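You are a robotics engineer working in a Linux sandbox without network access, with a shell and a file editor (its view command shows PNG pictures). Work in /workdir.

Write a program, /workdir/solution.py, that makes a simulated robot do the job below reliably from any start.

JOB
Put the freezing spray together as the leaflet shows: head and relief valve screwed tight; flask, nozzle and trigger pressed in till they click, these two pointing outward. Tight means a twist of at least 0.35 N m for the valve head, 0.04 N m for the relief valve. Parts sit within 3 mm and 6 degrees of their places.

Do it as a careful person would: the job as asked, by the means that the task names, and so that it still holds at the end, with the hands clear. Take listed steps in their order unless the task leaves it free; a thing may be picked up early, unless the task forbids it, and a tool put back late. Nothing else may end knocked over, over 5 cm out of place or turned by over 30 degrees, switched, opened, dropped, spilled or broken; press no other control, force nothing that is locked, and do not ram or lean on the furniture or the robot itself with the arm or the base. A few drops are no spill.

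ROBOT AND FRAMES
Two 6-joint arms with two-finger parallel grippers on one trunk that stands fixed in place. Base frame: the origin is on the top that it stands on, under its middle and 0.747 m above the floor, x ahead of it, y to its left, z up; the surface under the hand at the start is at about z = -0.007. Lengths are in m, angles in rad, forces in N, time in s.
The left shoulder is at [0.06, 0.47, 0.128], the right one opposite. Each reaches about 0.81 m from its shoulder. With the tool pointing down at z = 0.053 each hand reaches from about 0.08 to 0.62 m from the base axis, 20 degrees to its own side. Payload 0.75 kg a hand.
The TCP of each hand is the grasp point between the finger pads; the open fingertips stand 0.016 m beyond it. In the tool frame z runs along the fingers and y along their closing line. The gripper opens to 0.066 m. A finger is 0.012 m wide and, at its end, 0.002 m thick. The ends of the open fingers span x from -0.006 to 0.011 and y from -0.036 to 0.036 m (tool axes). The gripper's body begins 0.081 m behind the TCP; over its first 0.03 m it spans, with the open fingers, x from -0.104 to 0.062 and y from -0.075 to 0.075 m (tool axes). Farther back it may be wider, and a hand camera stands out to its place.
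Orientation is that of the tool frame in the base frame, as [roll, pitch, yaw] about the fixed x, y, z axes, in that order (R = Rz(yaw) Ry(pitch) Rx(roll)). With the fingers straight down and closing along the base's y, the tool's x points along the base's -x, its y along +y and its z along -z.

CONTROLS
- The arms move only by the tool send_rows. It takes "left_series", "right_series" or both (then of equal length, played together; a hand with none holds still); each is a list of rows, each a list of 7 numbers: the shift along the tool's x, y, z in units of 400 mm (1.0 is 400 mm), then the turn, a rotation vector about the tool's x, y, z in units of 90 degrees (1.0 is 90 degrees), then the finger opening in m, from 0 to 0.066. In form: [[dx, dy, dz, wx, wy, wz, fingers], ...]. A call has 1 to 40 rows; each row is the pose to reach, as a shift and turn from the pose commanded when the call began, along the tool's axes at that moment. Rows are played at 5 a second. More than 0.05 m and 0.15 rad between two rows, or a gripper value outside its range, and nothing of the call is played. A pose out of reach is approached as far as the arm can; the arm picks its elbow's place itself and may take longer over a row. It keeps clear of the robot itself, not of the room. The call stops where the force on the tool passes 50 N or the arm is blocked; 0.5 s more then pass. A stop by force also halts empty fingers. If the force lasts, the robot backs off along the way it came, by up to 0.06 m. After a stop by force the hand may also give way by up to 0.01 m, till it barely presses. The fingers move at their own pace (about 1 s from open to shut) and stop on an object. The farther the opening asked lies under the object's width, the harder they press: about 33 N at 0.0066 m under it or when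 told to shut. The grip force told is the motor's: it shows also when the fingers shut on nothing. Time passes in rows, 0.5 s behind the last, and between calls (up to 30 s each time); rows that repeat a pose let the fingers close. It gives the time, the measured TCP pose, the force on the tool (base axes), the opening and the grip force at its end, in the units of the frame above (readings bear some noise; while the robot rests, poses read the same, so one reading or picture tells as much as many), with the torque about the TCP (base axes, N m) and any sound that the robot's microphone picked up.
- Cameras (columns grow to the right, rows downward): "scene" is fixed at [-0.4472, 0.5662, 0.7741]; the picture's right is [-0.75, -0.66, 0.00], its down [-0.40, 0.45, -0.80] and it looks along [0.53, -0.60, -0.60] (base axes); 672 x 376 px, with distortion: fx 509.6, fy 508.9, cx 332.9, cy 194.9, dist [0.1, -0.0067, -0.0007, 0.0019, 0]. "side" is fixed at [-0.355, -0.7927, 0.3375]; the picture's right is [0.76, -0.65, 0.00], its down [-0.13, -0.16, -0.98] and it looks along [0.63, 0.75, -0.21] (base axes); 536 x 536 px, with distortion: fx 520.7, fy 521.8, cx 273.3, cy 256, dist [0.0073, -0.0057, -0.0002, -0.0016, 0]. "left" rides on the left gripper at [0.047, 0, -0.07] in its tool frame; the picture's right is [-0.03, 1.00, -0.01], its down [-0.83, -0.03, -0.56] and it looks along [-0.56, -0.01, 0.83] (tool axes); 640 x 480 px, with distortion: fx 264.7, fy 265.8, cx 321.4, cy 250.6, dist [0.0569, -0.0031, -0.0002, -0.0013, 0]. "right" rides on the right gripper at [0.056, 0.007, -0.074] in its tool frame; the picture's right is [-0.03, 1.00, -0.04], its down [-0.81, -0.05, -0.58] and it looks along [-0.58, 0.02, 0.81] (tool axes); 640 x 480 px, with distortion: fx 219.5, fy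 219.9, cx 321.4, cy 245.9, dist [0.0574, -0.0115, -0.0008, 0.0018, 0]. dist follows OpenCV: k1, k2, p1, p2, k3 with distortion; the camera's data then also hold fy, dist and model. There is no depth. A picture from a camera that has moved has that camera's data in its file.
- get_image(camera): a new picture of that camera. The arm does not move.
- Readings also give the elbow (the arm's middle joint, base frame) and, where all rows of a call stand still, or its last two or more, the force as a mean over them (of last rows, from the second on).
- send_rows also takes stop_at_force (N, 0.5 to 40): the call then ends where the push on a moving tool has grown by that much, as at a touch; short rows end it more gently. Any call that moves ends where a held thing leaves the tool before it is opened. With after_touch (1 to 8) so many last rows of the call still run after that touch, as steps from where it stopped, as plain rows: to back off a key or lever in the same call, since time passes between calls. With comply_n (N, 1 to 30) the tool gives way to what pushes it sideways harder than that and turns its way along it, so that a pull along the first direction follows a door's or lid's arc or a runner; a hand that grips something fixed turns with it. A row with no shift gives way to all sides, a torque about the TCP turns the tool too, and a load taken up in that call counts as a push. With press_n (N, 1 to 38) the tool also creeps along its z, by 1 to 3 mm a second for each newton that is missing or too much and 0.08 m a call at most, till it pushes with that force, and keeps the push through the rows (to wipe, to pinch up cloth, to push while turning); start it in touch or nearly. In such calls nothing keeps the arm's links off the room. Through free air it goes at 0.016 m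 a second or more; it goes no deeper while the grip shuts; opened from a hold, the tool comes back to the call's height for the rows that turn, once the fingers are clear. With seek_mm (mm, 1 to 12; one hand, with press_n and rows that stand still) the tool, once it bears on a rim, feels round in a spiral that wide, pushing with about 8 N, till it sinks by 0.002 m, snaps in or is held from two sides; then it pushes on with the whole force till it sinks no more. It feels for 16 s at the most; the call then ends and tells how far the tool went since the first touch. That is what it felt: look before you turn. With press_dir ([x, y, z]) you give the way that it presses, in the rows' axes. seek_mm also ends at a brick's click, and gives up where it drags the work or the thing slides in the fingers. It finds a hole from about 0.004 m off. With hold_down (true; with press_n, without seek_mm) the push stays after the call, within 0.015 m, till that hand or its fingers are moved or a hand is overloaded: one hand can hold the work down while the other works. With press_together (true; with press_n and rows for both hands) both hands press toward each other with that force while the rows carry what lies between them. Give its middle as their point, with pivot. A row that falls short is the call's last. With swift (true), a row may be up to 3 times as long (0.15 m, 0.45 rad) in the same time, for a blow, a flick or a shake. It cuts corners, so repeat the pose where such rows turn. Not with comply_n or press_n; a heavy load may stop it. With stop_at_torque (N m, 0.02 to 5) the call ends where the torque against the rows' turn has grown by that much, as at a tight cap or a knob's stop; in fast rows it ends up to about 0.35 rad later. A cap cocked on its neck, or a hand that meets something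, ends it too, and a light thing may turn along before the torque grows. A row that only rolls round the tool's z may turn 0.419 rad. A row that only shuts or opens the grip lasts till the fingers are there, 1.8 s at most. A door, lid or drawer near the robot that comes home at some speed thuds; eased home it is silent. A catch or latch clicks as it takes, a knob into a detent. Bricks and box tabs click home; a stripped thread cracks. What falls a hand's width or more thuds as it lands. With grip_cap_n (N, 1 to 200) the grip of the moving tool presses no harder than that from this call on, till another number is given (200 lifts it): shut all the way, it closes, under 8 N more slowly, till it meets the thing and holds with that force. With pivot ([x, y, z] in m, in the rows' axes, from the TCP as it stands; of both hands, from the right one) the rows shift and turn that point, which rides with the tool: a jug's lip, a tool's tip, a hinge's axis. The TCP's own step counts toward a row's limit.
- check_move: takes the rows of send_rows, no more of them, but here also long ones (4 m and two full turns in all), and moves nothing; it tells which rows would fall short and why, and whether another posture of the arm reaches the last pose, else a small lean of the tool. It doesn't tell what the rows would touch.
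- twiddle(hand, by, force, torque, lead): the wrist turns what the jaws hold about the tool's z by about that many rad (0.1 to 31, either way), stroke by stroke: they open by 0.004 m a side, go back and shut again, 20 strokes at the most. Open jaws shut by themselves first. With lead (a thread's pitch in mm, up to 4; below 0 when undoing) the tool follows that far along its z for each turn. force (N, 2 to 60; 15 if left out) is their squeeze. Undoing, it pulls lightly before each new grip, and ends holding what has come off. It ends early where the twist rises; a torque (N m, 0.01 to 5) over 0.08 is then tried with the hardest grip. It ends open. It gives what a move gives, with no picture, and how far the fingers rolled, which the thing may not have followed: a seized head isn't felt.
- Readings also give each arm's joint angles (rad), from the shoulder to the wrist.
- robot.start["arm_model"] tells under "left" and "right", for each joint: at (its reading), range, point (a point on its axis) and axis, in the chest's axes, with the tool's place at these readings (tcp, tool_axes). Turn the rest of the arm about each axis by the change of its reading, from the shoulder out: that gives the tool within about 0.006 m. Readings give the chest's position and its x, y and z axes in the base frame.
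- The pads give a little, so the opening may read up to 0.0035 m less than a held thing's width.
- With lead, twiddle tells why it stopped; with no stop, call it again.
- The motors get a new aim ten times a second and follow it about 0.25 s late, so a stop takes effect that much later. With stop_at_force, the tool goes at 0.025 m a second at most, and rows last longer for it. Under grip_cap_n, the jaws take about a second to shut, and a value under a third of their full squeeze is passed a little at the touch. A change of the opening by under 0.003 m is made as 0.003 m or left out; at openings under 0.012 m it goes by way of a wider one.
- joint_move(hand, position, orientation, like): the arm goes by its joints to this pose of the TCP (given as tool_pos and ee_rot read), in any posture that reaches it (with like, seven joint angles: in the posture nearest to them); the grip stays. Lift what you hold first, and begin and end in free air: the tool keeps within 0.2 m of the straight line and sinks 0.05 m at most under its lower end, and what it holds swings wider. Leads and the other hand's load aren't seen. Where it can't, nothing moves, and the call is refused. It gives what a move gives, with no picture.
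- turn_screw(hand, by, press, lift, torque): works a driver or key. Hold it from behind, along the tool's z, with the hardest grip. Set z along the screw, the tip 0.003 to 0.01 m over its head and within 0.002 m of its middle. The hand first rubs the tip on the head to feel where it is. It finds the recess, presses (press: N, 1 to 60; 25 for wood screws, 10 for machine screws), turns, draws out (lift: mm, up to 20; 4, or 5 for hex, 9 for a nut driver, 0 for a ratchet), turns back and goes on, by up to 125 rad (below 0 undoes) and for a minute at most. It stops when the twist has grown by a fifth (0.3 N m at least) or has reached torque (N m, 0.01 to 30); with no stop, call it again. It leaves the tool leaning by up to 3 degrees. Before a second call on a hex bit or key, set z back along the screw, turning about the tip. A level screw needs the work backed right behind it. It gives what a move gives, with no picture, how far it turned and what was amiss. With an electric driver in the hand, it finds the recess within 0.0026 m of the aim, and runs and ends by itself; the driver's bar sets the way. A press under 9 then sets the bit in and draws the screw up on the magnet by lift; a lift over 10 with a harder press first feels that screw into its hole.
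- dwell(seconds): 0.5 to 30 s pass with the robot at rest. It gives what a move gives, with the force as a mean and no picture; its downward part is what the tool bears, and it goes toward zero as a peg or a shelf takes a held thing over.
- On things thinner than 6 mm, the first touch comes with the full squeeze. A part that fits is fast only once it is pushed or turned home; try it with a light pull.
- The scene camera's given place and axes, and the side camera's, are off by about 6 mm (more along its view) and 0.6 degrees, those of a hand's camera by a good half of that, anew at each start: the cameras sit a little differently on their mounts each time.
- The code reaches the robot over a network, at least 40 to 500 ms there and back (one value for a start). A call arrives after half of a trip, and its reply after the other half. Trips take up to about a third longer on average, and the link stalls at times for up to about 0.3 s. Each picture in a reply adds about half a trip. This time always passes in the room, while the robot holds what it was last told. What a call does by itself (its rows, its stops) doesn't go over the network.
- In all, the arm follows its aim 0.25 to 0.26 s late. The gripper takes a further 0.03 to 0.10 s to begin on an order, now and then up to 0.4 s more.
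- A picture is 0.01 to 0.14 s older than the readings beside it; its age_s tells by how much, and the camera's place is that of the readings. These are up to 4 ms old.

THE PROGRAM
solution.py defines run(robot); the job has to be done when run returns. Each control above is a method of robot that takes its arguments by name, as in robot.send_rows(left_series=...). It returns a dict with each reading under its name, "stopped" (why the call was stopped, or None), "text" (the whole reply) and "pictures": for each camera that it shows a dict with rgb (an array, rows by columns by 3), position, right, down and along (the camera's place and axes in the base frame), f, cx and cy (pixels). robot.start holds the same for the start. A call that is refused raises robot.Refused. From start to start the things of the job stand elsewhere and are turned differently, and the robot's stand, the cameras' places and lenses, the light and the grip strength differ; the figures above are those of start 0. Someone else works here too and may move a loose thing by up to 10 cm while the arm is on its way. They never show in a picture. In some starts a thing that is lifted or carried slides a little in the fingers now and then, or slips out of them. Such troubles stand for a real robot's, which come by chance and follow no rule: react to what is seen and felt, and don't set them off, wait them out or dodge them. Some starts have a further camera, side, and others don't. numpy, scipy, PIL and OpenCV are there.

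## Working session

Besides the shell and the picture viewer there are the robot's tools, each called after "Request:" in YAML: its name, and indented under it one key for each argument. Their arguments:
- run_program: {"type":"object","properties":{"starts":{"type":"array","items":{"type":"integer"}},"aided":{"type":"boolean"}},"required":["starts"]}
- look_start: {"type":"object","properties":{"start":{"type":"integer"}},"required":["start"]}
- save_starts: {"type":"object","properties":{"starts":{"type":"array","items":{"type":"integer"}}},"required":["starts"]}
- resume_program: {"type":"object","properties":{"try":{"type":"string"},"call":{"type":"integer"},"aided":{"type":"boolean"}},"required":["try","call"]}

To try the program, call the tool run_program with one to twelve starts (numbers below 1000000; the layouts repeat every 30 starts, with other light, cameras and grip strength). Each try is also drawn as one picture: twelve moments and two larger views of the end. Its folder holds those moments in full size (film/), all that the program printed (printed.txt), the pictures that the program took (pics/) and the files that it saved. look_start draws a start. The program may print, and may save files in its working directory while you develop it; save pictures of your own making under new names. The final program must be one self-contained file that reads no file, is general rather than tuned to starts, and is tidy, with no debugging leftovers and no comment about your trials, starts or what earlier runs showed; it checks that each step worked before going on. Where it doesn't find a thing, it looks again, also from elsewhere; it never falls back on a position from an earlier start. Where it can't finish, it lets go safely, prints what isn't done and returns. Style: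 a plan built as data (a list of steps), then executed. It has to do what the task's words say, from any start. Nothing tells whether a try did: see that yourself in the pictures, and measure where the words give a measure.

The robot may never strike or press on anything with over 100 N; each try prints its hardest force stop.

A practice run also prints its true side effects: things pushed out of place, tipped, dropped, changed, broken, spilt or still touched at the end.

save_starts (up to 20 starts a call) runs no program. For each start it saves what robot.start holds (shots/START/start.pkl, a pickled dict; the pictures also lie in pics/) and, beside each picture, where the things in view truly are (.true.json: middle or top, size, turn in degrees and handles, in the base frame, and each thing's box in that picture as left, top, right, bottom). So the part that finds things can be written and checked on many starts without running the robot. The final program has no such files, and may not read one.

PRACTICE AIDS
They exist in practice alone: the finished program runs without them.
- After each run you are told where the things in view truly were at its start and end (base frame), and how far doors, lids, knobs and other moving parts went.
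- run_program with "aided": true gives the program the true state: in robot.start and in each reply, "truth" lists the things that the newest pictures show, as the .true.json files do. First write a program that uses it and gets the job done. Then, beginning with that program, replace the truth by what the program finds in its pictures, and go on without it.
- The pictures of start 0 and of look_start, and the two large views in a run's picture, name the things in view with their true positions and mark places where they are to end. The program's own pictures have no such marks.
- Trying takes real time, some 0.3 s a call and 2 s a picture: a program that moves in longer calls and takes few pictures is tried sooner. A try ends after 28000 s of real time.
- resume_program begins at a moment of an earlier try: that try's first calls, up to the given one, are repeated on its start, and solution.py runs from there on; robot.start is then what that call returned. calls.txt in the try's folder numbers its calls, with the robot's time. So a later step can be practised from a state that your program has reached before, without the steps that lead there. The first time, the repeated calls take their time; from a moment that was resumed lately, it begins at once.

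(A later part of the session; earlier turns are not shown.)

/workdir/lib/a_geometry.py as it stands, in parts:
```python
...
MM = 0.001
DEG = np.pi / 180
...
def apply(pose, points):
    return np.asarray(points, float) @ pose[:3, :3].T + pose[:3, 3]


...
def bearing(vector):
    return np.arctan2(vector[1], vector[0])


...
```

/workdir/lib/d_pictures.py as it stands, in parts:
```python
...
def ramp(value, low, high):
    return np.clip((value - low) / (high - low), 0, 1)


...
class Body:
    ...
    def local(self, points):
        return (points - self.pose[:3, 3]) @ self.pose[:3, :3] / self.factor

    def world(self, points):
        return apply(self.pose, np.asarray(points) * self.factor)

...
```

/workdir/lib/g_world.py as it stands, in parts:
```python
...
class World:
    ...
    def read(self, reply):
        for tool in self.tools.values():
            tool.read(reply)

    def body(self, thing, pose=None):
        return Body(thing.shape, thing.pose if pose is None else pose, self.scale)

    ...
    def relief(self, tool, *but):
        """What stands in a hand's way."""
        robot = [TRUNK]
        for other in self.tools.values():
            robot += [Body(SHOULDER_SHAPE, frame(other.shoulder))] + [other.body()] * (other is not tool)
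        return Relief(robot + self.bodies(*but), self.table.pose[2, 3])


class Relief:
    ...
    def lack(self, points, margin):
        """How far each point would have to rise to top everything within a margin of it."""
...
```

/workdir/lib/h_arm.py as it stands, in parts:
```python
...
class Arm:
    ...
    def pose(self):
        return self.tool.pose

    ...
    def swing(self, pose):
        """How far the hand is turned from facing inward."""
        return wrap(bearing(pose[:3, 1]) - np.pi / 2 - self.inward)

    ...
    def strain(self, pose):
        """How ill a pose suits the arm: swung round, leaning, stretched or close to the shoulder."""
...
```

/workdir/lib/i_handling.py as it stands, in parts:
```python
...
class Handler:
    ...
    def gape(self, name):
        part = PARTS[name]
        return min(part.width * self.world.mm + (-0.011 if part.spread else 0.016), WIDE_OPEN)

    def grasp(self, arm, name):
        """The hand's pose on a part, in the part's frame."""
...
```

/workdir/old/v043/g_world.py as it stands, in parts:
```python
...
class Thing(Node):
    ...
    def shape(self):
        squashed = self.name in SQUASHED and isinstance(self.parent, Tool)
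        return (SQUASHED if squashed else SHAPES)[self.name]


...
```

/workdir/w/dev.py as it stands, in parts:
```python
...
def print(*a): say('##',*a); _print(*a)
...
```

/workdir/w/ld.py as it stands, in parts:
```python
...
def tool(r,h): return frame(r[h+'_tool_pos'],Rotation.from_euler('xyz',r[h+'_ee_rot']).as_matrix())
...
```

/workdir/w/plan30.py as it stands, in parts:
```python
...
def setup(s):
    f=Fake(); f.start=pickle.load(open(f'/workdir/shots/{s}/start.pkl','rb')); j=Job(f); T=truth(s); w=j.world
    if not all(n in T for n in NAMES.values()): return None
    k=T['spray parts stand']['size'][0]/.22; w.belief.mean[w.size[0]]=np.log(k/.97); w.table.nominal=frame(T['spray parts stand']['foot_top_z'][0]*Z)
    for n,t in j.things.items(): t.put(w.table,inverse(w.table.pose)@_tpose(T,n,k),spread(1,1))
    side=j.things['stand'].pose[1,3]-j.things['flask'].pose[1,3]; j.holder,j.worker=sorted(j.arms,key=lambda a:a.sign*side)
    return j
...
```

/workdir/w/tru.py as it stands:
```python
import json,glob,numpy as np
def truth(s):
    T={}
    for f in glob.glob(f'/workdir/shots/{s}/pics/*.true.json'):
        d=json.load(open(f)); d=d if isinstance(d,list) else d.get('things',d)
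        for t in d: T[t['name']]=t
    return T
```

```bash
cd /workdir && cat lib/a_geometry.py lib/c_shapes.py lib/g_world.py
```

```text
from dataclasses import dataclass
from functools import cached_property, lru_cache
from itertools import product

import cv2
import numpy as np
from scipy.spatial import ConvexHull
from scipy.spatial.transform import Rotation
from scipy.special import ndtri
from scipy.stats import qmc

MM = 0.001
DEG = np.pi / 180
X, Y, Z = np.eye(3)


# ---------------------------------------------------------------- geometry

def rot(vector):
    return cv2.Rodrigues(np.asarray(vector, float))[0]


def rotvec(matrix):
    return Rotation.from_matrix(matrix).as_rotvec()


def frame(position=(0, 0, 0), rotation=None):
    pose = np.eye(4)
    pose[:3, 3] = position
    if rotation is not None:
        pose[:3, :3] = rotation
    return pose


def inverse(pose):
    return frame(-pose[:3, :3].T @ pose[:3, 3], pose[:3, :3].T)


def apply(pose, points):
    return np.asarray(points, float) @ pose[:3, :3].T + pose[:3, 3]


def nudged(pose, twist):
    """The pose shifted, and turned about its own origin, in the axes it is given in."""
    return frame(pose[:3, 3] + twist[:3], rot(twist[3:]) @ pose[:3, :3])


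def shifted(pose, shift):
    return frame(pose[:3, 3] + shift, pose[:3, :3])


def turned(pose, angle):
    """The pose turned about its own z."""
    return pose @ frame(rotation=rot(Z * angle))


def all_turns(pose, count=12):
    return [turned(pose, 2 * np.pi * i / count) for i in range(count)]


def twist_between(start, goal):
    return np.r_[goal[:3, 3] - start[:3, 3], rotvec(goal[:3, :3] @ start[:3, :3].T)]


def carried(slopes, lever):
    """Twists (as columns) about one point, restated about the point at this lever from it."""
    return np.vstack([slopes[:3] + np.cross(slopes[3:].T, lever).T, slopes[3:]])


def spread(shift, turn):
    """Standard deviations of a twist, from millimetres and degrees."""
    return np.r_[np.ones(3) * shift * MM, np.ones(3) * turn * DEG]


def norm(vectors):
    return np.sqrt(np.sum(np.square(vectors), axis=-1))


def unit(vectors):
    return vectors / np.maximum(norm(vectors), 1e-12)[..., None]


def dot(a, b):
    return np.sum(a * b, axis=-1)


def wrap(angle):
    return (angle + np.pi) % (2 * np.pi) - np.pi


def bearing(vector):
    return np.arctan2(vector[1], vector[0])


def turn_onto(a, b):
    """The smallest rotation vector that takes direction a to direction b."""
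    axis = np.cross(a, b)
    return unit(axis) * np.arctan2(norm(axis), a @ b)


# ---------------------------------------------------------------- the things (mm)
# Each has its origin at the foot of its axis. Solids called "rough" only hide and hinder.

PEG_OFFSET, PIN, RIM = 16.9, 9.5, 127
RESTS = {"ring": (-74.7, -31, 15.9), "valve": (-5, -35, 8), "tube": (-50.3, 40, 11.85),
         "nozzle": (55.3, -35.1, 30), "trigger": (55.3, 40, 58)}


def peg(colour, x):
    return Lathe(colour, [(0, 36.5), (6.35, 36.5), (6.35, 39.2), (3.35, 39.2), (3.35, 47.3),
                          (1.9, 48.75), (0, 48.75)], (x, 0, 0))


SHAPES = {
    "foot": Shape(
        Lathe("black", [(0, 0), (49.45, 0), (49.45, 4.6), (30.6, 8), (30.6, 25.9), (24.2, 25.9),
                        (24.2, 8), (0, 8)], creases=(4, 5))),
    "flask": Shape(
        Lathe("mirror", [(0, 0), (22.4, 0), (23.9, 2.3), (23.9, 102), (0, 104)]),
        Lathe("steel", [(0, 103.5), (23.9, 103.5), (22.8, 104.9), (16.85, 104.9),
                        (16.85, 125.2), (14.2, 127), (13, 127), (11.8, 125.8), (11.8, 105),
                        (0, 105)], creases=(7,))),
    "sleeve": Shape(
        Lathe("blue", [(24.6, 0), (27.65, 0), (27.65, 75), (24.6, 75)], creases=(2, 3),
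              hollow=True)),
    "ring": Shape(
        Lathe("orange", [(17.45, 0), (23.3, 0), (23.3, 4.5), (17.45, 4.5)], hollow=True)),
    "tube": Shape(
        Lathe("brass", [(0, 0), (3, 0), (3, 92.7), (15.1, 92.7), (15.1, 95.2), (6.4, 95.2),
                        (6.4, 105), (0, 105)], creases=(6,))),
    "head": Shape(
        Lathe("black", [(0, 0), (25.5, 0), (25.8, 36.5), (0, 36.5)], creases=(2,)),
        peg("brass", PEG_OFFSET), peg("red", -PEG_OFFSET),
        Lathe("steel", [(0, 36.5), (2.9, 36.5), (2.9, 43.1), (1.9, 44.1), (0, 44.1)])),
    "valve": Shape(
        Lathe("rough", [(0, 0), (6.45, 0), (6.45, 12.8), (8.8, 12.8), (8.8, 26.9), (0, 26.9)]),
        rod("green", 7.4, 27.2, 30.8)),
    "nozzle": Shape(
        rod("brass", 6.8, 0, 20.8), rod("brass", 2.7, 19.8, 30.4),
        Lathe("brass", [(0, 2), (2.7, 2), (2.7, 48.1), (4.7, 48.1), (4.7, 56.8), (1.5, 64.3),
                        (0, 64.3)], (0, 0, 32.4), X)),
    "trigger": Shape(
        rod("red", 6.9, 0, 22),
        prism("red", [(2, 13.7), (20.2, 13.7), (20.9, 21.2), (2, 21.2)], 11.3),
        prism("red", [(17.2, 13.7), (20.9, 21.2), (25.9, 15.5), (38.5, -50), (33.7, -50)], 11.3)),
    "stand": Shape(
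        box("white", (-110, 110), (-65, 65), (0, 8)),
        rod("white", 15.9, 7, 104.3, (-50.3, 40, 0)),
        rod("white", 6, 7, 30, (55.3, -35.1, 0)), rod("white", 6, 7, 58, (55.3, 40, 0)),
        box("white", (92.7, 98.2), (-43.2, -27), (7, 59.8)),
        *(box("white", (x - 3.8, x + 3.8), (-56.8, -7.6), (7, 15.9)) for x in (-86.8, -62.6))),
}

TRUNK_SHAPE = Shape(rod("rough", 52, 0, 45), rod("rough", 40, 0, 112),
                    *(rod("rough", 19, 0, 150 + 40 * i, (-13 * i, 0, 0)) for i in range(6)))
SHOULDER_SHAPE = Shape(rod("rough", 70, -128, 0))

FINGER_SECTIONS = [((-1.3, 8.6), (-0.1, 1.55), 16.8), ((-16.2, 16.6), (4.05, 20), -24),
                   ((-26, 28), (6.5, 25), -49), ((-26, 29), (7, 30), -85)]


@lru_cache(maxsize=None)
def gripper_shape(opening):
    """The hand in its tool frame, at an opening in mm."""
    fingers = [Block(colour, [(x, side * (y + opening / 2), z)
                              for xs, ys, z in FINGER_SECTIONS[i:i + 2] for x in xs for y in ys])
               for side in (-1, 1) for i, colour in enumerate(("black", "rough", "rough"))]
    return Shape(*fingers, box("rough", (-40, 40), (-75, 75), (-160, -81)),
                 box("rough", (-125, -40), (-25, 25), (-160, -85)))


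# ---------------------------------------------------------------- the scene

TRUNK = Body(TRUNK_SHAPE, np.eye(4))


class Thing(Node):
    """A part of the spray, or the stand. It has no parent while its place is unknown."""

    def __init__(self, belief, name):
        super().__init__(belief)
        self.name, self.shape = name, SHAPES[name]
        self.round = name not in ("head", "nozzle", "trigger", "stand")


class Camera(Node):
    """A hand's camera. The dark grey fingers show how it sits, and what colour cast it has."""

    def __init__(self, belief, tool, data):
        picture, hand = Picture(data), tool.body(np.eye(4))
        super().__init__(belief, tool, inverse(tool.stated) @ picture.stated, spread(2.6, 0.2))
        slopes = -carried(self.local_slopes(), -self.local[:3, 3])
        prior = slopes @ belief.cov @ slopes.T + np.diag(spread(0.15, 0.1) ** 2)
        fit = Fit(picture, self.local, hand, (), prior)
        if fit.support > 0.6:
            belief.update(slopes, prior, fit.information, fit.pull)
        points = np.vstack([(solid.points + solid.points.mean(0)) / 2
                            for solid in hand.shape.solids if solid.colour == "black"])
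        rgb = remap(picture.rgb, picture.project(apply(inverse(self.local), hand.world(points))))
        grey = rgb[rgb.sum(1) <= np.percentile(rgb.sum(1), 70)].mean(0) + 1
        self.cast = np.clip(grey / grey.mean(), 0.8, 1.2)


class View:
    """A hand camera's picture with the readings at which it was taken."""

    def __init__(self, camera, reply, data):
        self.camera, self.reply, self.picture = camera, reply, Picture(data, camera.cast)


class World:
    """The places of the things and of the hands, kept up to date from the hands' pictures."""

    SIGHT = 0.42

    def __init__(self, start):
        self.belief = belief = Belief()
        self.size = belief.add([0.04])
        self.table = Node(belief, None, frame(-0.005 * Z))
        self.things = {name: Thing(belief, name) for name in SHAPES}
        self.tools = {side: Tool(belief, side, start) for side in ("left", "right")}
        self.cameras = {side: Camera(belief, tool, start["pictures"][side])
                        for side, tool in self.tools.items()}

    @property
    def scale(self):
        return 0.97 * np.exp(self.belief.mean[self.size[0]])

    @property
    def mm(self):
        """A millimetre of the shapes, in metres."""
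        return self.scale * MM

    def read(self, reply):
        for tool in self.tools.values():
            tool.read(reply)

    def body(self, thing, pose=None):
        return Body(thing.shape, thing.pose if pose is None else pose, self.scale)

    def bodies(self, *but):
        return [self.body(thing) for thing in self.things.values()
                if thing.parent and thing not in but]

    def screens(self, thing):
        return [TRUNK, *(tool.body() for tool in self.tools.values()), *self.bodies(thing)]

    def patch(self, view, camera, body, slack=0.0):
        """The pixels round a body; none if it is out of sight."""
        middle = apply(inverse(camera), body.world(body.shape.middle))
        reach = (view.picture.focal[0] * (body.shape.radius * body.factor + slack) / middle[2]
                 if middle[2] > 0.01 and norm(middle) < self.SIGHT else 0)
        (left, top), (right, bottom) = (np.clip(view.picture.project(middle) + side, 0, 2000)
                                        .astype(int) for side in (-reach, reach))
        return view.picture.rgb[top:bottom, left:right]

    def fit(self, thing, view):
        """Fit the thing's outline near where it is believed to be; None if it is out of sight."""
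        self.read(view.reply)
        camera, body = view.camera, self.body(thing)
        if not self.patch(view, camera.pose, body).size:
            return None
        ray = body.pose[:3, 3] - camera.pose[:3, 3]
        slopes = thing.slopes() - carried(camera.slopes(), ray)
        slopes[:3, self.size[0]] -= ray
        prior = slopes @ self.belief.cov @ slopes.T + self.model_error(body, ray)
        fit = Fit.best(view.picture, camera.pose, body, self.screens(thing), prior)
        fit.slopes = slopes
        return fit

    @staticmethod
    def model_error(body, ray):
        """What a fit may be off by because the shape and its blurred edges are not quite true."""
        blur = np.hypot(0.1, 0.7 * norm(ray))
        error = np.diag(spread(blur, blur / body.shape.radius / DEG) ** 2)
        error[:3, :3] += np.outer(ray, ray) * (blur / body.shape.radius) ** 2
        return error

    def observe(self, thing, view, least=0.5):
        """Learn from a view that should show this share of a thing; tell how far it bears it out."""
        fit = self.fit(thing, view)
        if not fit or fit.seen < least or fit.length < 30:
            return 0.0
        if fit.support > 0.5:
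            self.belief.update(fit.slopes, fit.prior, fit.information, fit.pull)
        return fit.support - 0.5

    def lead(self, thing, view, places, span):
        """The pose within span of any of the places that a view bears out best, and how well."""
        self.read(view.reply)
        camera, screens = view.camera.pose, self.screens(thing)
        twists, found = (2 * SCATTER[:256] - 1) * span, []
        for place in places:
            body = self.body(thing, place)
            patch = self.patch(view, camera, body, span[0])[::2, ::2]
            if not all(likeness(colour, patch).sum() > 1
                       for colour in set(thing.shape.colours) - {"rough"}):
                continue
            outline = Outline(view.picture, camera, body, screens)
            if len(outline.index) > max(0.5 * outline.whole, 10):
                scores = edge_scores(view.picture, camera, outline, place[:3, 3], twists, 2)
                found.append((scores.max(), nudged(place, twists[scores.argmax()])))
        prior = np.diag(spread([3, 3, 6], [2, 2, 0.1 if thing.round else 8]) ** 2)
        fits = [Fit(view.picture, camera, self.body(thing, pose), screens, prior)
                for _, pose in sorted(found, key=lambda item: -item[0])[:6]]
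        return max([(fit.support * ramp(fit.seen, 0, 0.7), fit.body.pose) for fit in fits],
                   key=lambda item: item[0], default=(0.0, None))

    def search(self, thing, views, parent, places, span, sigmas):
        """Put the thing near the one of the places that all views together bear out best."""
        leads = [self.lead(thing, view, places, span) for view in views]
        before = self.belief.copy()
        best = 0.22, thing.parent, thing.nominal, before
        for i in np.argsort([-score for score, _ in leads])[:4]:
            if leads[i][0] < 0.5 or best[0] > 0.9:
                break
            place = inverse(parent.pose) @ leads[i][1]
            thing.put(parent, place, sigmas)
            order = sorted(range(len(views)), key=lambda j: abs(j - i))
            merit = sum(self.observe(thing, views[j]) for j in order)
            if merit > best[0]:
                best = merit, parent, place, self.belief.copy()
            self.belief.restore(before)
        _, thing.parent, thing.nominal, belief = best
        self.belief.restore(belief)
        return belief is not before

    def locate(self, thing, views):
        """Search the views for a thing that stands on the table or on the stand."""
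        name, stand, level = thing.name, self.things["stand"], self.table.pose[2, 3]
        turn = [0, 0, 0 if thing.round else 16]
        span, sigmas = spread([27, 27, 0], turn), spread([15, 15, 0.3], turn)
        if thing is stand:
            span = spread([22, 22, 0], [0, 0, 8])
            places = [pose @ frame(-np.multiply(RESTS[guide], [1, 1, 0]) * self.mm)
                      for guide in ("ring", "valve") if self.things[guide].parent is self.table
                      for pose in all_turns(frame([*self.things[guide].pose[:2, 3], level]), 24)]
            if stand.parent:
                places += [shifted(stand.pose, [x, y, 0])
                           for x, y in product(np.linspace(-0.08, 0.08, 5), repeat=2)]
        elif name in ("tube", "nozzle", "trigger"):
            rest = stand.pose @ frame(np.multiply(RESTS[name], self.mm))
            places = all_turns(rest, 1 if thing.round else 12) if stand.parent else []
            sigmas = spread([8, 8, 1], [3, 3, turn[2]])
        else:
            tiles = [frame([x, y, level]) for x in np.arange(-0.08, 0.45, 0.05)
                     for y in np.arange(-0.5, 0.51, 0.05)]
            if name in RESTS:
                tiles, sigmas[2] = [shifted(tile, 0.01 * Z) for tile in tiles], 0.006
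            elif stand.parent:
                tiles = [tile for tile in tiles if not self.floor_under(tile)]
            places = [pose for tile in tiles for pose in all_turns(tile, 1 if thing.round else 12)]
        return self.search(thing, views, self.table, places, span, sigmas)

    def floor_under(self, pose, rim=np.zeros((1, 3))):
        """How high the stand's plate or bars lie under a rim of points at a pose, in mm."""
        stand = self.body(self.things["stand"])
        points = stand.local(apply(pose, rim * self.mm)) * [1, 1, 0]
        return max([top for top in (8, 15.9)
                    if stand.shape.blocks(points + (top - 1) * Z, points + (top + 1) * Z).any()],
                   default=0)

    def relief(self, tool, *but):
        """What stands in a hand's way."""
        robot = [TRUNK]
        for other in self.tools.values():
            robot += [Body(SHOULDER_SHAPE, frame(other.shoulder))] + [other.body()] * (other is not tool)
        return Relief(robot + self.bodies(*but), self.table.pose[2, 3])


class Relief:
    """How high things stand over each spot of the table."""

    CELL, CELLS = 0.002, 700

    def __init__(self, bodies, floor):
        heights = np.full((self.CELLS, self.CELLS), floor, np.float32)
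        solids = [body.world(solid.points) for body in bodies for solid in body.shape.solids]
        for points in sorted(solids, key=lambda points: points[:, 2].max()):
            cv2.fillConvexPoly(heights, cv2.convexHull(self.cells(points)), points[:, 2].max())
        self.widened = {0: heights}

    def cells(self, points):
        return np.clip(points[:, :2] / self.CELL + self.CELLS / 2, 0, self.CELLS - 1).astype(np.int32)

    def lack(self, points, margin):
        """How far each point would have to rise to top everything within a margin of it."""
        if margin not in self.widened:
            size = 2 * round(margin / self.CELL) + 1
            disc = cv2.getStructuringElement(cv2.MORPH_ELLIPSE, (size, size))
            self.widened[margin] = cv2.dilate(self.widened[0], disc)
        column, row = self.cells(points).T
        return self.widened[margin][row, column] - points[:, 2]
```

```bash
cd /workdir && cat lib/e_belief.py w/plan30.py w/dev.py w/x1.py w/build.sh
```

```text
# ---------------------------------------------------------------- what is known, and how well

class Belief:
    """A Kalman filter over small corrections to poses, joint readings and the things' size."""

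    def __init__(self):
        self.mean, self.cov = np.zeros(0), np.zeros((0, 0))

    def add(self, sigmas):
        slots = len(self.mean) + np.arange(len(sigmas))
        self.mean, self.cov = (np.pad(v, (0, len(sigmas))) for v in (self.mean, self.cov))
        self.loosen(slots, sigmas)
        return slots

    def copy(self):
        return self.mean.copy(), self.cov.copy()

    def restore(self, copy):
        self.mean, self.cov = copy[0].copy(), copy[1].copy()

    def loosen(self, slots, sigmas):
        self.cov[slots, slots] += np.square(sigmas)

    def fade(self, slots, keep, sigmas):
        """Keep only this share of what is known about some corrections."""
        self.mean[slots] *= keep
        self.cov[slots] *= keep
        self.cov[:, slots] *= keep
        self.loosen(slots, np.sqrt(1 - keep ** 2) * sigmas)

    def update(self, slopes, prior, information, pull):
        gain = self.cov @ slopes.T @ np.linalg.inv(np.eye(len(pull)) + information @ prior)
        self.mean += gain @ pull
        self.cov -= gain @ information @ slopes @ self.cov
        self.cov = (self.cov + self.cov.T) / 2


class Node:
    """An uncertain frame that rides on another one, or on the base frame."""

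    def __init__(self, belief, parent=None, nominal=np.eye(4), sigmas=np.zeros(6)):
        self.belief, self.slots = belief, belief.add(sigmas)
        self.parent, self.nominal = parent, nominal

    def put(self, parent, nominal, sigmas):
        self.parent, self.nominal = parent, nominal
        self.belief.fade(self.slots, 0, sigmas)

    def loosen(self, sigmas):
        self.belief.loosen(self.slots, sigmas)

    def tie(self, local, sigmas):
        """Take it as known, to within these sigmas, that the frame lies here on its parent."""
        slopes, information = self.local_slopes(), np.diag(sigmas ** -2.0)
        self.belief.update(slopes, slopes @ self.belief.cov @ slopes.T, information,
                           information @ twist_between(self.local, local))

    @property
    def local(self):
        return nudged(self.nominal, self.belief.mean[self.slots])

    @property
    def pose(self):
        return self.parent.pose @ self.local if self.parent else self.local

    def local_slopes(self):
        return np.eye(len(self.belief.mean))[self.slots]

    def slopes(self):
        """This frame's twist for each unit of each correction."""
        if not self.parent:
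            return self.local_slopes()
        turn = self.parent.pose[:3, :3]
        return (carried(self.parent.slopes(), turn @ self.local[:3, 3])
                + np.kron(np.eye(2), turn) @ self.local_slopes())


JOINTS = [0, 1, 3, 4, 5, 6]


class Linkage:
    """An arm's kinematics as the motors know them."""

    def __init__(self, model, chest):
        self.rest, self.limits, points, axes = (np.array(model[key], float)[JOINTS]
                                                for key in ("at", "range", "point", "axis"))
        self.points, self.axes = points + chest, unit(axes)
        turn = Rotation.from_matrix(np.transpose(model["tool_axes"])).as_matrix()
        self.tool = frame(np.add(model["tcp"], chest), turn)

    def forward(self, joints):
        """The tool's pose, and its twist for each unit of each joint."""
        pose, points, axes = np.eye(4), [], []
        for point, axis, angle in zip(self.points, self.axes, joints - self.rest):
            points.append(apply(pose, point))
            axes.append(pose[:3, :3] @ axis)
            turn = rot(axis * angle)
            pose = pose @ frame(point - turn @ point, turn)
        pose = pose @ self.tool
        return pose, np.c_[np.cross(axes, pose[:3, 3] - points), axes].T

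    def solve(self, goal, joints):
        """The joint angles near the given ones that reach the goal; None if there are none."""
        for _ in range(40):
            pose, slopes = self.forward(joints)
            miss = twist_between(pose, goal)
            if norm(miss) < 1e-6:
                inside = (joints > self.limits[:, 0] + 0.03) & (joints < self.limits[:, 1] - 0.03)
                return joints if inside.all() else None
            step = np.linalg.solve(slopes.T @ slopes + 1e-5 * np.eye(6), slopes.T @ miss)
            joints = joints + step * min(1, 0.4 / abs(step).max())
        return None


class Tool(Node):
    """Where a hand truly is: its reading, corrected for the errors of the arm."""

    DRIFT = spread(0.7, 0.17)

    def __init__(self, belief, side, start):
        self.side = side
        self.linkage = Linkage(start["arm_model"][side], start["chest position"])
        self.shoulder = self.linkage.points[0]
        mount = Node(belief, None, frame(self.shoulder), spread(8, 0.4))
        super().__init__(belief, mount, sigmas=self.DRIFT)
        self.errors = belief.add([0.03] * 6 + [0.02] * 2)
        self.joints = self.linkage.rest
        self.read(start)

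    def read(self, reply):
        joints = np.array(reply[self.side + "_joint angles"])[JOINTS]
        self.belief.fade(self.slots, np.exp(-norm(joints - self.joints)), self.DRIFT)
        self.joints, self.opening = joints, reply[self.side + "_opening"]
        self.stated = frame(reply[self.side + "_tool_pos"],
                            Rotation.from_euler("xyz", reply[self.side + "_ee_rot"]).as_matrix())
        pose, self.jacobian = self.linkage.forward(joints)
        self.rounding = inverse(pose) @ self.stated

    @staticmethod
    def error_model(jacobian):
        """Each joint is off by a constant; shoulder and elbow also bend with their lever."""
        return np.c_[np.eye(6), np.diag(jacobian[2])[:, 1:3]]

    def true_joints(self):
        return self.joints + self.error_model(self.jacobian) @ self.belief.mean[self.errors]

    @property
    def local(self):
        pose = self.linkage.forward(self.true_joints())[0] @ self.rounding
        return nudged(shifted(pose, -self.shoulder), self.belief.mean[self.slots])

    def local_slopes(self):
        slopes = super().local_slopes()
        jacobian = self.linkage.forward(self.true_joints())[1]
        slopes[:, self.errors] = jacobian @ self.error_model(self.jacobian)
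        return slopes

    def joints_for(self, goal):
        """The joint readings at which the hand truly is at the goal; None if out of reach."""
        goal = nudged(inverse(self.parent.pose) @ goal, -self.belief.mean[self.slots])
        ahead = bearing(goal[:3, 3] - 0.2 * goal[:3, 2])
        roll = wrap(ahead - bearing(goal[:3, 1]) + np.pi / 2)
        sense, tilt = self.linkage.axes[0, 2], np.arctan2(norm(goal[:2, 2]), -goal[2, 2])
        guess = np.array([sense * ahead, 0, 1.6 + 0.7 * tilt, 0, 1.5 - 1.7 * tilt, sense * roll])
        joints = self.linkage.solve(shifted(goal, self.shoulder) @ inverse(self.rounding), guess)
        if joints is None:
            return None
        errors = self.error_model(self.linkage.forward(joints)[1])
        return joints - errors @ self.belief.mean[self.errors]

    def body(self, pose=None, opening=None):
        opening = self.opening if opening is None else opening
        return Body(gripper_shape(round(opening / MM, 1)), self.pose if pose is None else pose)
exec(open('/workdir/w/off.py').read()); exec(open('/workdir/w/tru.py').read())
def setup(s):
    f=Fake(); f.start=pickle.load(open(f'/workdir/shots/{s}/start.pkl','rb')); j=Job(f); T=truth(s); w=j.world
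    if not all(n in T for n in NAMES.values()): return None
    k=T['spray parts stand']['size'][0]/.22; w.belief.mean[w.size[0]]=np.log(k/.97); w.table.nominal=frame(T['spray parts stand']['foot_top_z'][0]*Z)
    for n,t in j.things.items(): t.put(w.table,inverse(w.table.pose)@_tpose(T,n,k),spread(1,1))
    side=j.things['stand'].pose[1,3]-j.things['flask'].pose[1,3]; j.holder,j.worker=sorted(j.arms,key=lambda a:a.sign*side)
    return j
if __name__=='__main__':
  for s in map(int,sys.argv[1:]):
    j=setup(s); o=[]
    if not j: print(s,'-'); continue
    for n in PARTS:
        arm=j.worker if n in RESTS else j.holder; t=j.things[n]; t0=time.time(); p=t.pose@j.grasp(arm,n); R=j.world.relief(arm.tool,t)
        hand=apply(p,arm.tool.body(opening=j.gape(n)).shape.points*MM); lack=R.lack(hand[hand[:,2]>p[2,3]],0.002).max()
        if arm.strain(p)>1.2 or lack>-.002 or n=='ring': o.append(f"{n} s{arm.swing(p)/DEG:.0f} l{-p[2,0]/DEG:.0f} r{p[2,1]/DEG:.0f} c{arm.strain(p):.1f}"+(f' HIT{lack*1000:.0f}' if lack>-.002 else ''))
        t.parent=None
    print(s,*o,sep=' | ')


# ======== development wrapper (not part of the final program)
import os,pickle,time,traceback
cv2.setNumThreads(1)
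np.set_printoptions(precision=1,suppress=True,linewidth=220)
NAMES=dict(foot='spray foot',flask='spray flask',sleeve='insulating sleeve',ring='seal ring',tube='dip tube',head='valve head',valve='relief valve',nozzle='spray nozzle',trigger='spray trigger',stand='spray parts stand')
TRUTH={}; LOG=[]; TILES=[]; FITS=[]; _out=open('log.txt','w')
def say(*a): _out.write(' '.join(str(x) for x in a)+'\n'); _out.flush()
_print=print
def print(*a): say('##',*a); _print(*a)
def tpose(n):
    T=TRUTH; k=T['spray flask']['size'][2]/.127 if 'spray parts stand' not in T else T['spray parts stand']['size'][0]/.22
    t=T[NAMES[n]]; R=rot(Z*(t.get('yaw',0)+(180 if n=='trigger' else 0))*DEG)
    z=t['foot_top_z'][0] if 'foot_top_z' in t else t['top_z']-.0045*k
    return frame(np.r_[t['centre'][:2],z+(.05*k if n=='trigger' else 0)]+R@X*k*dict(nozzle=-.0285,trigger=-.0155).get(n,0),R)
def tile(fit,label='',S=200):
    o=fit.outline()
    if o is None: return None
    lo,hi=o.pixels.min(0),o.pixels.max(0); c=(lo+hi)/2; s=S*.7/max((hi-lo).max(),30)
    im=cv2.warpAffine(fit.picture.rgb[...,::-1].clip(0,255).astype(np.uint8),np.array([[s,0,S/2-s*c[0]],[0,s,S/2-s*c[1]]]),(S,S),flags=cv2.INTER_CUBIC); im=(255*(im/255)**.8).astype(np.uint8)
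    for u in o.pixels: cv2.circle(im,tuple(int(v) for v in ((u-c)*s+S/2)*8),6,(255,255,0),-1,cv2.LINE_AA,3)
    im=im[::-1,::-1].copy()
    for col,t in(((0,0,0),3),((0,255,255),1)): cv2.putText(im,f'{label} {fit.support:.2f} s{fit.seen:.1f} m{fit.surprise:.1f}',(2,12),0,.4,col,t)
    return im
class Short(dict):
    def __repr__(s): return f"<{s['name'].split()[-1]} {s['centre']} y{s.get('yaw')} t{s.get('tilt')} z{s.get('foot_top_z',s.get('top_z'))}>"
class Spy:
    def __init__(s,r): s.r=r; s.start=r.start; s.Refused=r.Refused; s.note(r.start,'start',{})
    def note(s,r,name,kw):
        TRUTH.update({t['name']:Short(t) for t in r.get('truth',[])}); LOG.append(dict(r,call=name,kw=kw,pictures={c:{**p,'rgb':None} for c,p in r.get('pictures',{}).items()}))
    def __getattr__(s,name):
        def f(**kw):
            r=getattr(s.r,name)(**kw); s.note(r,name,kw)
            if 'time' in r:
                h=kw.get('hand') or('left' if 'left_series' in kw else 'right'); o={a:(len(b) if "series" in a else np.round(b,3).tolist()) for a,b in kw.items() if "hand" not in kw}
                extra=[l for l in r['text'].split('\n') if not l.startswith(('time','left_','right_','chest','left joints','right joints')) and l.strip()]
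                say(f"  {CALL0[0]+len(LOG)-1} t{r['time']} {name.replace('send_rows','')}{h[0] if 'hand' in kw else ''}",str(o).replace('_series','').replace("'",''),np.array(r[h+'_tool_pos'])*1000,'F',r[h+'_ft_force'],'T',r[h+'_wrist_torque'],f"op{r[h+'_opening']*1000:.1f} g{r[h+'_gripper_force']}",*extra)
            return r
        return f
_fit=World.fit; QUIET=[0]
def _logged(self,thing,view):
    f=_fit(self,thing,view)
    if f and not QUIET[0] and f.seen>.2 and f.length>30:
        label=f"{view.n}{view.camera.parent.side[0]} {thing.name}"
        say(f'    fit {label} sup{f.support:.2f} seen{f.seen:.2f} len{f.length:.0f} m{f.surprise:.1f}',f.twist/spread(1,1))
        key=lambda b:next((k for k,s in SHAPES.items() if s is b.shape),None) or ('trunk' if b.shape is TRUNK_SHAPE else next(round(t.opening/MM,1) for t in self.tools.values() if t.body().shape is b.shape))
        FITS.append(dict(n=view.n,side=view.camera.parent.side,cast=view.camera.cast,camera=f.camera,prior=f.prior,bodies=[(key(b),b.pose,b.factor/MM) for b in(f.body,*f.screens)],support=f.support,held=isinstance(thing.parent,Tool)))
        if f.support<.55 or f.surprise>4:
            t=tile(f,label)
            if t is not None: TILES.append(t)
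    return f
World.fit=_logged
def _wrap(cls,name,before=None,after=None):
    g=getattr(cls,name)
    def f(*a,**k):
        if before: before(*a,**k)
        r=g(*a,**k)
        if after: after(r,*a,**k)
        return r
    setattr(cls,name,f)
def _q(v): QUIET[0]=v
_wrap(World,'search',lambda *a:_q(1),lambda r,w,t,V,*a:(_q(0),say('search',t.name,len(V),r,t.pose[:3,3]*1000,f'{bearing(t.pose[:3,0])/DEG:.0f}',TRUTH.get(NAMES[t.name]))))
_wrap(View,'__init__',after=lambda r,v,*a:setattr(v,'n',len(LOG)-1))
_wrap(Handler,'sink',after=lambda r,j,a,g:say('sink left',f'{r*1000:.1f}',j.clicked))
_wrap(Handler,'pick',after=lambda r,j,a,n:say('in hand',n,f'swing {a.swing(a.pose)/DEG:.0f}',(j.world.body(j.things[n],j.things[n].local).world(PARTS[n].tips*Z)-TIPS)*1000,j.things[n].local[:2,2]/DEG,f'op {a.tool.opening*1000-PARTS[n].width*j.world.scale:.1f}'))
_wrap(Job,'turn',after=lambda r,j,n,a:say('turn',n,f'{a/DEG:.0f}: {r*100:.0f} hold {j.holder.reading("ft_force")[2]:.0f}',rel(n),TRUTH.get('spray foot','')))
_wrap(Handler,'inspect',after=lambda r,j,a,*N:say('seen',*[f"{n}{(j.things[n].local-j.seat(n))[:3,3]*1000}t{np.arccos(min(j.things[n].local[2,2],1))/DEG:.0f} / {rel(n)}" for n in N if n!='foot'],r or ''))
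def _ringlog(r,j,a,*N):
    t=j.things['ring']
    if 'ring' in N and isinstance(t.parent,Tool) and TRUTH:
        c=np.array(TRUTH['seal ring']['corners']); n=unit(np.cross(c[2]-c[0],c[3]-c[1])); say('ring est',(t.pose-j.things['flask'].pose)[:3,3]*1000,t.pose[:2,2]/DEG,'true',(tpose('flask')[:3,3]-TRUTH['seal ring']['centre'])*-1000-2.2*Z,n[:2]*np.sign(n[2])/DEG)
_wrap(Handler,'look',after=_ringlog)
def rel(n):
    """true pose of a part on its carrier"""
    try:
        k=TRUTH['spray parts stand']['size'][0]/.22; L=inverse(tpose(PARTS[n].on))@tpose(n)
        return f"{n}{L[:3,3]*1000-np.array(PARTS[n].seat)*k}y{wrap(bearing(L[:3,0])-bearing(PARTS[n].seat))/DEG:.0f}t{TRUTH[NAMES[n]].get('tilt',0)}"
    except KeyError: return ''
def _nodes(j): w=j.world; return [None,w.table,j.spot,*w.things.values(),*w.tools.values(),*[t.parent for t in w.tools.values()],*w.cameras.values()]
def _plain(o): return {k:v for k,v in vars(o).items() if isinstance(v,(int,float,str,np.ndarray,np.generic)) or k in('mounted','strokes','twists')}
CALL0=[0]; START0=[None]
def checkpoint(j,name):
    w=j.world; N=_nodes(j); n=CALL0[0]+len(LOG)-1; A=[None,*j.arms]
    pickle.dump(dict(call=n,belief=(w.belief.mean,w.belief.cov),nodes=[(N.index(x.parent),_plain(x)) for x in N[1:]],arms=[_plain(a) for a in j.arms],job=_plain(j),roles={k:A.index(getattr(j,k)) for k in('holder','worker','steadying')},truth={k:dict(v) for k,v in TRUTH.items()},reply={k:v for k,v in j.reply.items() if k!='pictures'}),open(f'ck_{name}.pkl','wb'))
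    if not os.path.exists('start.pkl'): pickle.dump(START0[0] or j.robot.start,open('start.pkl','wb'))
    return n
def restore(robot,run,step):
    d=pickle.load(open(f'/workdir/runs/{run}/ck_{step}.pkl','rb')); robot.start=START0[0]=pickle.load(open(f'/workdir/runs/{run}/start.pkl','rb')); j=Job(robot); j.reply=d['reply']; w=j.world; N=_nodes(j); CALL0[0]=d['call']
    w.belief.mean,w.belief.cov=d['belief']; vars(j).update(d['job']); TRUTH.update({k:Short(v) for k,v in d['truth'].items()})
    for x,(p,v) in zip(N[1:],d['nodes']): x.parent=N[p]; vars(x).update(v)
    for a,v in zip(j.arms,d['arms']): vars(a).update(v)
    for k,i in d['roles'].items(): setattr(j,k,[None,*j.arms][i])
    return j
_attempt=attempt; T0=time.time()
def attempt(job,action,*a):
    i=next((i for i,s in enumerate(PLAN) if s[1:]==(action,*a)),None)
    if os.path.exists('/workdir/STOP') or os.path.exists('STOP'): raise RuntimeError('stopped by hand')
    n=checkpoint(job,i) if i is not None and not os.path.exists(f'ck_{i}.pkl') else CALL0[0]+len(LOG)-1
    say(f'== {i} {action.__name__}',*a,f'call {n} real {time.time()-T0:.0f} k {job.world.scale:.3f}')
    r=_attempt(job,action,*a)
    if TRUTH and i is not None and i>1: say('true',*[rel(n) for n in(a or job.mounted[1:]*(i>12))])
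    return r
_run=run
def run(robot):
    t0=time.time(); c0=time.process_time()
    try: _run(Spy(robot))
    except Exception: say(traceback.format_exc()); print("CRASH",traceback.format_exc()[-200:])
    finally:
        print(f'{len(LOG)} calls, {time.time()-t0:.0f} s, cpu {time.process_time()-c0:.0f} s'); pickle.dump(LOG,open('log.pkl','wb')); pickle.dump(FITS,open('fits.pkl','wb'))
        for j in range(0,len(TILES),60):
            tl=TILES[j:j+60]
            while len(tl)%10: tl.append(0*tl[0])
            cv2.imwrite(f'fits{j//60}.jpg',np.vstack([np.hstack(tl[i:i+10]) for i in range(0,len(tl),10)]),[1,92])

def run(robot):
    execute(Job(robot),PLAN[:9])
#!/bin/bash
# build.sh [final | experiment files...]
cd /workdir
if [ "$1" = final ]; then cat lib/*.py > solution.py; else cat lib/*.py "$@" w/dev.py > solution.py; fi
python3 -m py_compile solution.py && wc -l solution.py
```

```bash
cd /workdir && export OMP_NUM_THREADS=1 OPENBLAS_NUM_THREADS=1 && cat lib/b_solids.py && w/build.sh w/x1.py && cat > w/t1.py <<'E'
import sys
A=sys.argv[1:]; sys.argv=sys.argv[:1]
exec(open('/workdir/w/plan30.py').read())
for s in map(int,A):
    j=setup(s)
    if not j: continue
    for n in('foot','flask','sleeve'): j.things[n].parent=None
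    arm=j.worker; t=j.things['ring']; st=j.world.body(j.things['stand'])
    print(s,'stand',st.pose[:3,3]*1000,f'{bearing(st.pose[:3,0])/DEG:.0f}','tube',st.local(j.things['tube'].pose[:3,3]),'ring',st.local(t.pose[:3,3]))
    def room(arm,name,poses):
        R=j.world.relief(arm.tool,t); hand=arm.tool.body(opening=j.gape(name)).shape.points*MM
        for p in poses:
            print('   ',f's{arm.swing(p)/DEG:.0f} l{-p[2,0]/DEG:.0f}',[f"{ramp(R.lack(apply(p,hand),m),-m,0).sum()*(0.004/m)**2:.1f}" for m in(.004,.01,.024)],f'{arm.strain(p):.1f}',f"{R.lack(apply(p,hand[hand[:,2]<0]),.002).max()*1000:.0f}",len(hand))
        return poses[0]
    j.roomiest=room; j.grasp(arm,'ring')
E
python w/t1.py 2 10 11 17 20 26
```

```text
# ---------------------------------------------------------------- solids (mm)

class Lathe:
    """A solid of revolution. The profile (r, z) runs with the material on its left."""

    def __init__(self, colour, profile, at=(0, 0, 0), axis=Z, creases=(), hollow=False):
        self.colour = colour
        self.pose = frame(at, rot(turn_onto(Z, axis)))
        self.back = inverse(self.pose)
        corners = np.array(profile, float)
        self.a = corners if hollow else corners[:-1]
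        self.b = np.roll(corners, -1, 0) if hollow else corners[1:]
        self.normal = unit(self.b - self.a)[:, ::-1] * [1, -1]
        rims, flanks = [], []
        for i, (a, b) in enumerate(zip(self.a, self.b)):
            if hollow or i > 0:
                count = 8 * int(np.clip(a[0] / 2.1 + 1, 2, 9))
                before, after = self.normal[i - 1], self.normal[i]
                convex = before[0] * after[1] > before[1] * after[0]
                rims += [(i, 2 * np.pi * j / count, 2 * np.pi * a[0] / count, convex, i in creases)
                         for j in range(count)]
            if self.normal[i, 0] > 0.05:
                count = int(np.clip(norm(b - a) / 1.7, 1, 24))
                flanks += [(i, (j + 0.5) / count, side, count)
                           for j in range(count) for side in (-1, 1)]
        i, angle, length, self.convex, self.crease = map(np.array, zip(*rims))
        self.rim = self.spun(self.a[i], angle)
        self.rim_step = np.c_[-np.sin(angle), np.cos(angle), 0 * angle] * length[:, None]
        self.rim_faces = self.spun(self.normal[i - 1], angle), self.spun(self.normal[i], angle)
        self.flanks = list(map(np.array, zip(*flanks)))
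        self.points = apply(self.pose, self.rim)

    @staticmethod
    def spun(rz, angle):
        return np.c_[rz[:, 0] * np.cos(angle), rz[:, 0] * np.sin(angle), rz[:, 1]]

    def edges(self, eye):
        """Edge samples seen from eye: point, step along the edge, outward direction, kind."""
        eye = apply(self.back, eye)
        out, kind = edge_kinds(eye - self.rim, *self.rim_faces, self.convex, self.crease)
        i, share, side, count = self.flanks
        a, b, n = self.a[i], self.b[i], self.normal[i]
        cosine = (a[:, 0] + n[:, 1] / n[:, 0] * (a[:, 1] - eye[2])) / max(norm(eye[:2]), 1e-6)
        angle = bearing(eye) + side * np.arccos(np.clip(cosine, -1, 1))
        points = np.vstack([self.rim, self.spun(a + (b - a) * share[:, None], angle)])
        steps = np.vstack([self.rim_step, self.spun((b - a) / count[:, None], angle)])
        out = np.vstack([out, self.spun(n, angle)])
        turn = self.pose[:3, :3].T
        return (apply(self.pose, points), steps @ turn, out @ turn,
                np.r_[kind, np.where(abs(cosine) < 1, OUTLINE, HIDDEN)])

    def blocks(self, points, ends):
        """Which of the segments from the points to the ends pass through the surface."""
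        p = apply(self.back, points)
        d = apply(self.back, ends) - p
        dr, dz = (self.b - self.a).T
        flat = abs(dz) < 1e-6
        slope = dr / np.where(flat, 1, dz)
        pp, pd, dd = (dot(u[:, :2], v[:, :2])[:, None] for u, v in ((p, p), (p, d), (d, d)))
        height, rise = p[:, 2:] - self.a[:, 1], d[:, 2:] + 1e-9
        r0, r1 = self.a[:, 0] + slope * height, slope * rise
        qa, qb, qc = dd - r1 * r1 + 1e-9, pd - r0 * r1, pp - r0 * r0
        disc = qb * qb - qa * qc
        t = -height / rise
        r2 = pp + 2 * t * pd + t * t * dd
        hit = flat & (t > 0) & (t < 1) & ((r2 - self.a[:, 0] ** 2) * (r2 - self.b[:, 0] ** 2) < 0)
        for sign in (-1, 1):
            t = (sign * np.sqrt(abs(disc)) - qb) / qa
            z = height + t * rise
            hit |= ~flat & (disc > 0) & (t > 0) & (t < 1) & (z * (z - dz) < 0)
        return hit.any(1)


class Block:
    """The convex hull of some points."""

    def __init__(self, colour, corners):
        self.colour = colour
        corners = np.array(corners, float)
        hull = ConvexHull(corners)
        self.planes = hull.equations
        sides = {}
        for face, neighbours in enumerate(hull.neighbors):
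            for other in neighbours:
                if self.planes[face, :3] @ self.planes[other, :3] < 0.995:
                    shared = sorted(set(hull.simplices[face]) & set(hull.simplices[other]))
                    sides[tuple(shared)] = self.planes[face, :3], self.planes[other, :3]
        samples = []
        for (i, j), faces in sorted(sides.items()):
            way = corners[j] - corners[i]
            count = int(np.clip(norm(way) / 1.7, 2, 30))
            samples += [(corners[i] + way * (k + 0.5) / count, way / count, *faces)
                        for k in range(count)]
        self.points, self.steps, *self.faces = map(np.array, zip(*samples))

    def edges(self, eye):
        return self.points, self.steps, *edge_kinds(eye - self.points, *self.faces, True, False)

    def blocks(self, points, ends):
        gap = points @ self.planes[:, :3].T + self.planes[:, 3]
        rate = (ends - points) @ self.planes[:, :3].T + 1e-9
        t = -gap / rate
        return (np.where(rate < 0, t, 0).max(1, initial=0)
                < np.where(rate > 0, t, 1).min(1, initial=1))


HIDDEN, CREASE, OUTLINE = range(3)


def edge_kinds(sight, face_a, face_b, convex, crease):
    front_a, front_b = dot(sight, face_a) > 0, dot(sight, face_b) > 0
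    kind = np.where((front_a != front_b) & convex, OUTLINE,
                    np.where(front_a & front_b & crease, CREASE, HIDDEN))
    return unit(face_a + face_b), kind


def box(colour, xs, ys, zs):
    return Block(colour, [(x, y, z) for x in xs for y in ys for z in zs])


def prism(colour, outline, width):
    return Block(colour, [(x, y, z) for x, z in outline for y in (-width / 2, width / 2)])


def rod(colour, radius, bottom, top, at=(0, 0, 0), axis=Z):
    return Lathe(colour, [(0, bottom), (radius, bottom), (radius, top), (0, top)], at, axis)


class Shape:
    """A rigid thing made of solids."""

    def __init__(self, *solids):
        self.solids = solids
        self.colours = np.array([solid.colour for solid in solids])
        self.points = np.vstack([solid.points for solid in solids])
        self.middle = (self.points.min(0) + self.points.max(0)) / 2
        self.radius = norm(self.points - self.middle).max() + 3

    def edges(self, eye):
        """The solids' edge samples, and for each sample the number of its solid."""
        found = [solid.edges(eye) for solid in self.solids]
        owner = np.concatenate([np.full(len(f[0]), i) for i, f in enumerate(found)])
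        return *(np.concatenate(column) for column in zip(*found)), owner

    def blocks(self, points, ends):
        ends = np.broadcast_to(ends, points.shape)
        way = ends - points
        t = np.clip(dot(self.middle - points, way) / dot(way, way), 0, 1)
        near = norm(points + t[:, None] * way - self.middle) < self.radius
        hit = np.zeros(len(points), bool)
        for solid in self.solids:
            todo = np.flatnonzero(near & ~hit)
            if len(todo):
                hit[todo] = solid.blocks(points[todo], ends[todo])
        return hit
2026 solution.py
2 stand [ 190. -206.    0.] -99 tube [-50.4  39.3  11.4] ring [-72.8 -31.5  14.2]
    s171 l-13 ['61.4', '14.3', '8.5'] 5.3 9 1958
    s171 l13 ['90.1', '20.6', '7.4'] 5.3 267 1958
    s-9 l-13 ['95.4', '21.4', '7.1'] 0.8 272 1958
    s-9 l13 ['61.7', '14.2', '7.9'] 0.8 8 1958
10 stand [  49. -203.   -9.] -151 tube [-49.4  40.3  12.3] ring [-79.6 -33.4  15. ]
    s119 l-13 ['60.5', '13.8', '7.6'] 3.0 10 1958
    s119 l13 ['47.5', '12.3', '4.8'] 3.0 -1 1958
    s-61 l-13 ['49.4', '14.9', '7.0'] 1.4 -1 1958
    s-61 l13 ['58.8', '13.9', '7.1'] 1.4 10 1958
11 stand [  77. -232.   -1.] -80 tube [-50.4  39.7  11.5] ring [-77.1 -33.2  14.4]
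    s-170 l-13 ['60.4', '14.1', '8.1'] 5.2 8 1958
    s-170 l13 ['46.2', '12.4', '5.3'] inf -3 1958
    s10 l-13 ['153.4', '33.0', '9.6'] 0.8 120 1958
    s10 l13 ['59.6', '14.0', '7.6'] 0.8 7 1958
17 stand [ 276. -189.   -6.] -90 tube [-76.  39.  10.] ring [-72.  -29.   15.5]
    s-180 l-13 ['47.8', '15.5', '10.9'] 5.7 4 1958
    s-180 l13 ['44.4', '14.4', '8.1'] 5.7 5 1958
    s0 l-13 ['41.3', '14.4', '7.8'] 0.8 4 1958
    s0 l13 ['38.4', '15.4', '10.8'] 0.8 4 1958
20 stand [  89. -177.   -3.] -88 tube [-50.5  40.2  11.4] ring [-72.8 -33.8  15.2]
    s-178 l-13 ['52.8', '13.6', '7.1'] inf 8 1958
    s-178 l13 ['38.3', '12.0', '7.2'] inf -3 1958
    s2 l-13 ['70.1', '24.9', '11.0'] 0.8 30 1958
    s2 l13 ['54.9', '15.9', '8.3'] 0.8 7 1958
26 stand [267. -87.  -6.] -111 tube [-28.3  50.5   9.4] ring [-78.6 -27.9  15.3]
    s159 l-13 ['53.9', '14.7', '9.9'] inf 10 1958
    s159 l13 ['39.3', '10.3', '5.6'] inf -13 1958
    s-21 l-13 ['129.9', '26.7', '9.7'] 0.9 386 1958
    s-21 l13 ['60.7', '14.2', '8.8'] 0.9 9 1958
```

```bash
cd /workdir && ls runs | tail -30 && ls runs/044* | head -50 && cat w/pv.py && ls w
```

```text
033_start7
034_start0
035_start0
035_start1
035_start7
036_start0
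037_start0
038_start0
038_start1
038_start7
039_start1
040_start1
041_start1
042_start1
043_start17
043_start19
043_start22
043_start26
043_start28
043_start29
043_start6
043_start7
044_start7
045_start7
046_start7
047_start19
048_start6
049_start26
050_start20
050_start26
calls.txt
film
film.png
fits.pkl
log.pkl
log.txt
pics
printed.txt
solution.py
# pv.py run cols crop(1/0) n...   pictures by log index
exec(open('/workdir/w/ld.py').read())
L,_,_=load('/workdir/runs/'+sys.argv[1]); cols=int(sys.argv[2]); crop=float(sys.argv[3]); tl=[]
for n in sys.argv[4:]:
    if ':' in n: r,n=n.split(':'); L=load('/workdir/runs/'+r)[0]
    im=cv2.imread(list(L[int(n)]['pictures'].values())[-1]['file'])[::-1,::-1]; w,h=int(320*crop),int(240*crop); cy=min(280,480-h)
    im=cv2.resize((255*(im[cy-h:cy+h,320-w:320+w]/255)**.75).astype(np.uint8),(400,300),interpolation=cv2.INTER_AREA if crop>.75 else cv2.INTER_CUBIC); cv2.putText(im,n,(5,18),0,.55,(0,255,255),1); tl.append(im)
sheet(tl,cols)
a.png
b.png
base.py
build.sh
bundle.pkl
bundle.py
bundle_g1.pkl
cen.py
dev.py
ed.py
err.py
err2.py
ffit.py
fing.py
fz.py
hold.py
id.py
id2.py
last.py
lay.png
lay.py
ld.py
lg.sh
m0.png
m1.png
mont.py
mount.pkl
mount_g1.pkl
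off.py
ov.py
plan30.py
pv.py
restart.py
ring.py
sh.sh
shapes.py
show.sh
st.py
t1.py
t2.py
t3.py
t4.py
t5.py
t6.py
t7.py
tr.py
tru.py
x0.py
x1.py
x2.py
z.png
z2.png
```

```bash
cd /workdir && ls runs/044_start7/film runs/047_start19/film && python3 -c "
import cv2,glob,numpy as np
f=sorted(glob.glob('runs/044_start7/film/*'))
for x in f: print(x,cv2.imread(x).shape)
" | head -20
```

```text
runs/044_start7/film:
00_0s.png
01_18s.png
02_67s.png
03_84s.png
04_102s.png
05_122s.png
06_137s.png
07_165s.png
08_194s.png
09_230s.png
10_270s.png
11_315s.png

runs/047_start19/film:
00_0s.png
01_11s.png
02_17s.png
03_28s.png
04_35s.png
05_47s.png
06_60s.png
07_71s.png
08_86s.png
09_97s.png
10_102s.png
11_116s.png
runs/044_start7/film/00_0s.png (400, 640, 3)
runs/044_start7/film/01_18s.png (400, 640, 3)
runs/044_start7/film/02_67s.png (400, 640, 3)
runs/044_start7/film/03_84s.png (400, 640, 3)
runs/044_start7/film/04_102s.png (400, 640, 3)
runs/044_start7/film/05_122s.png (400, 640, 3)
runs/044_start7/film/06_137s.png (400, 640, 3)
runs/044_start7/film/07_165s.png (400, 640, 3)
runs/044_start7/film/08_194s.png (400, 640, 3)
runs/044_start7/film/09_230s.png (400, 640, 3)
runs/044_start7/film/10_270s.png (400, 640, 3)
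runs/044_start7/film/11_315s.png (400, 640, 3)
```

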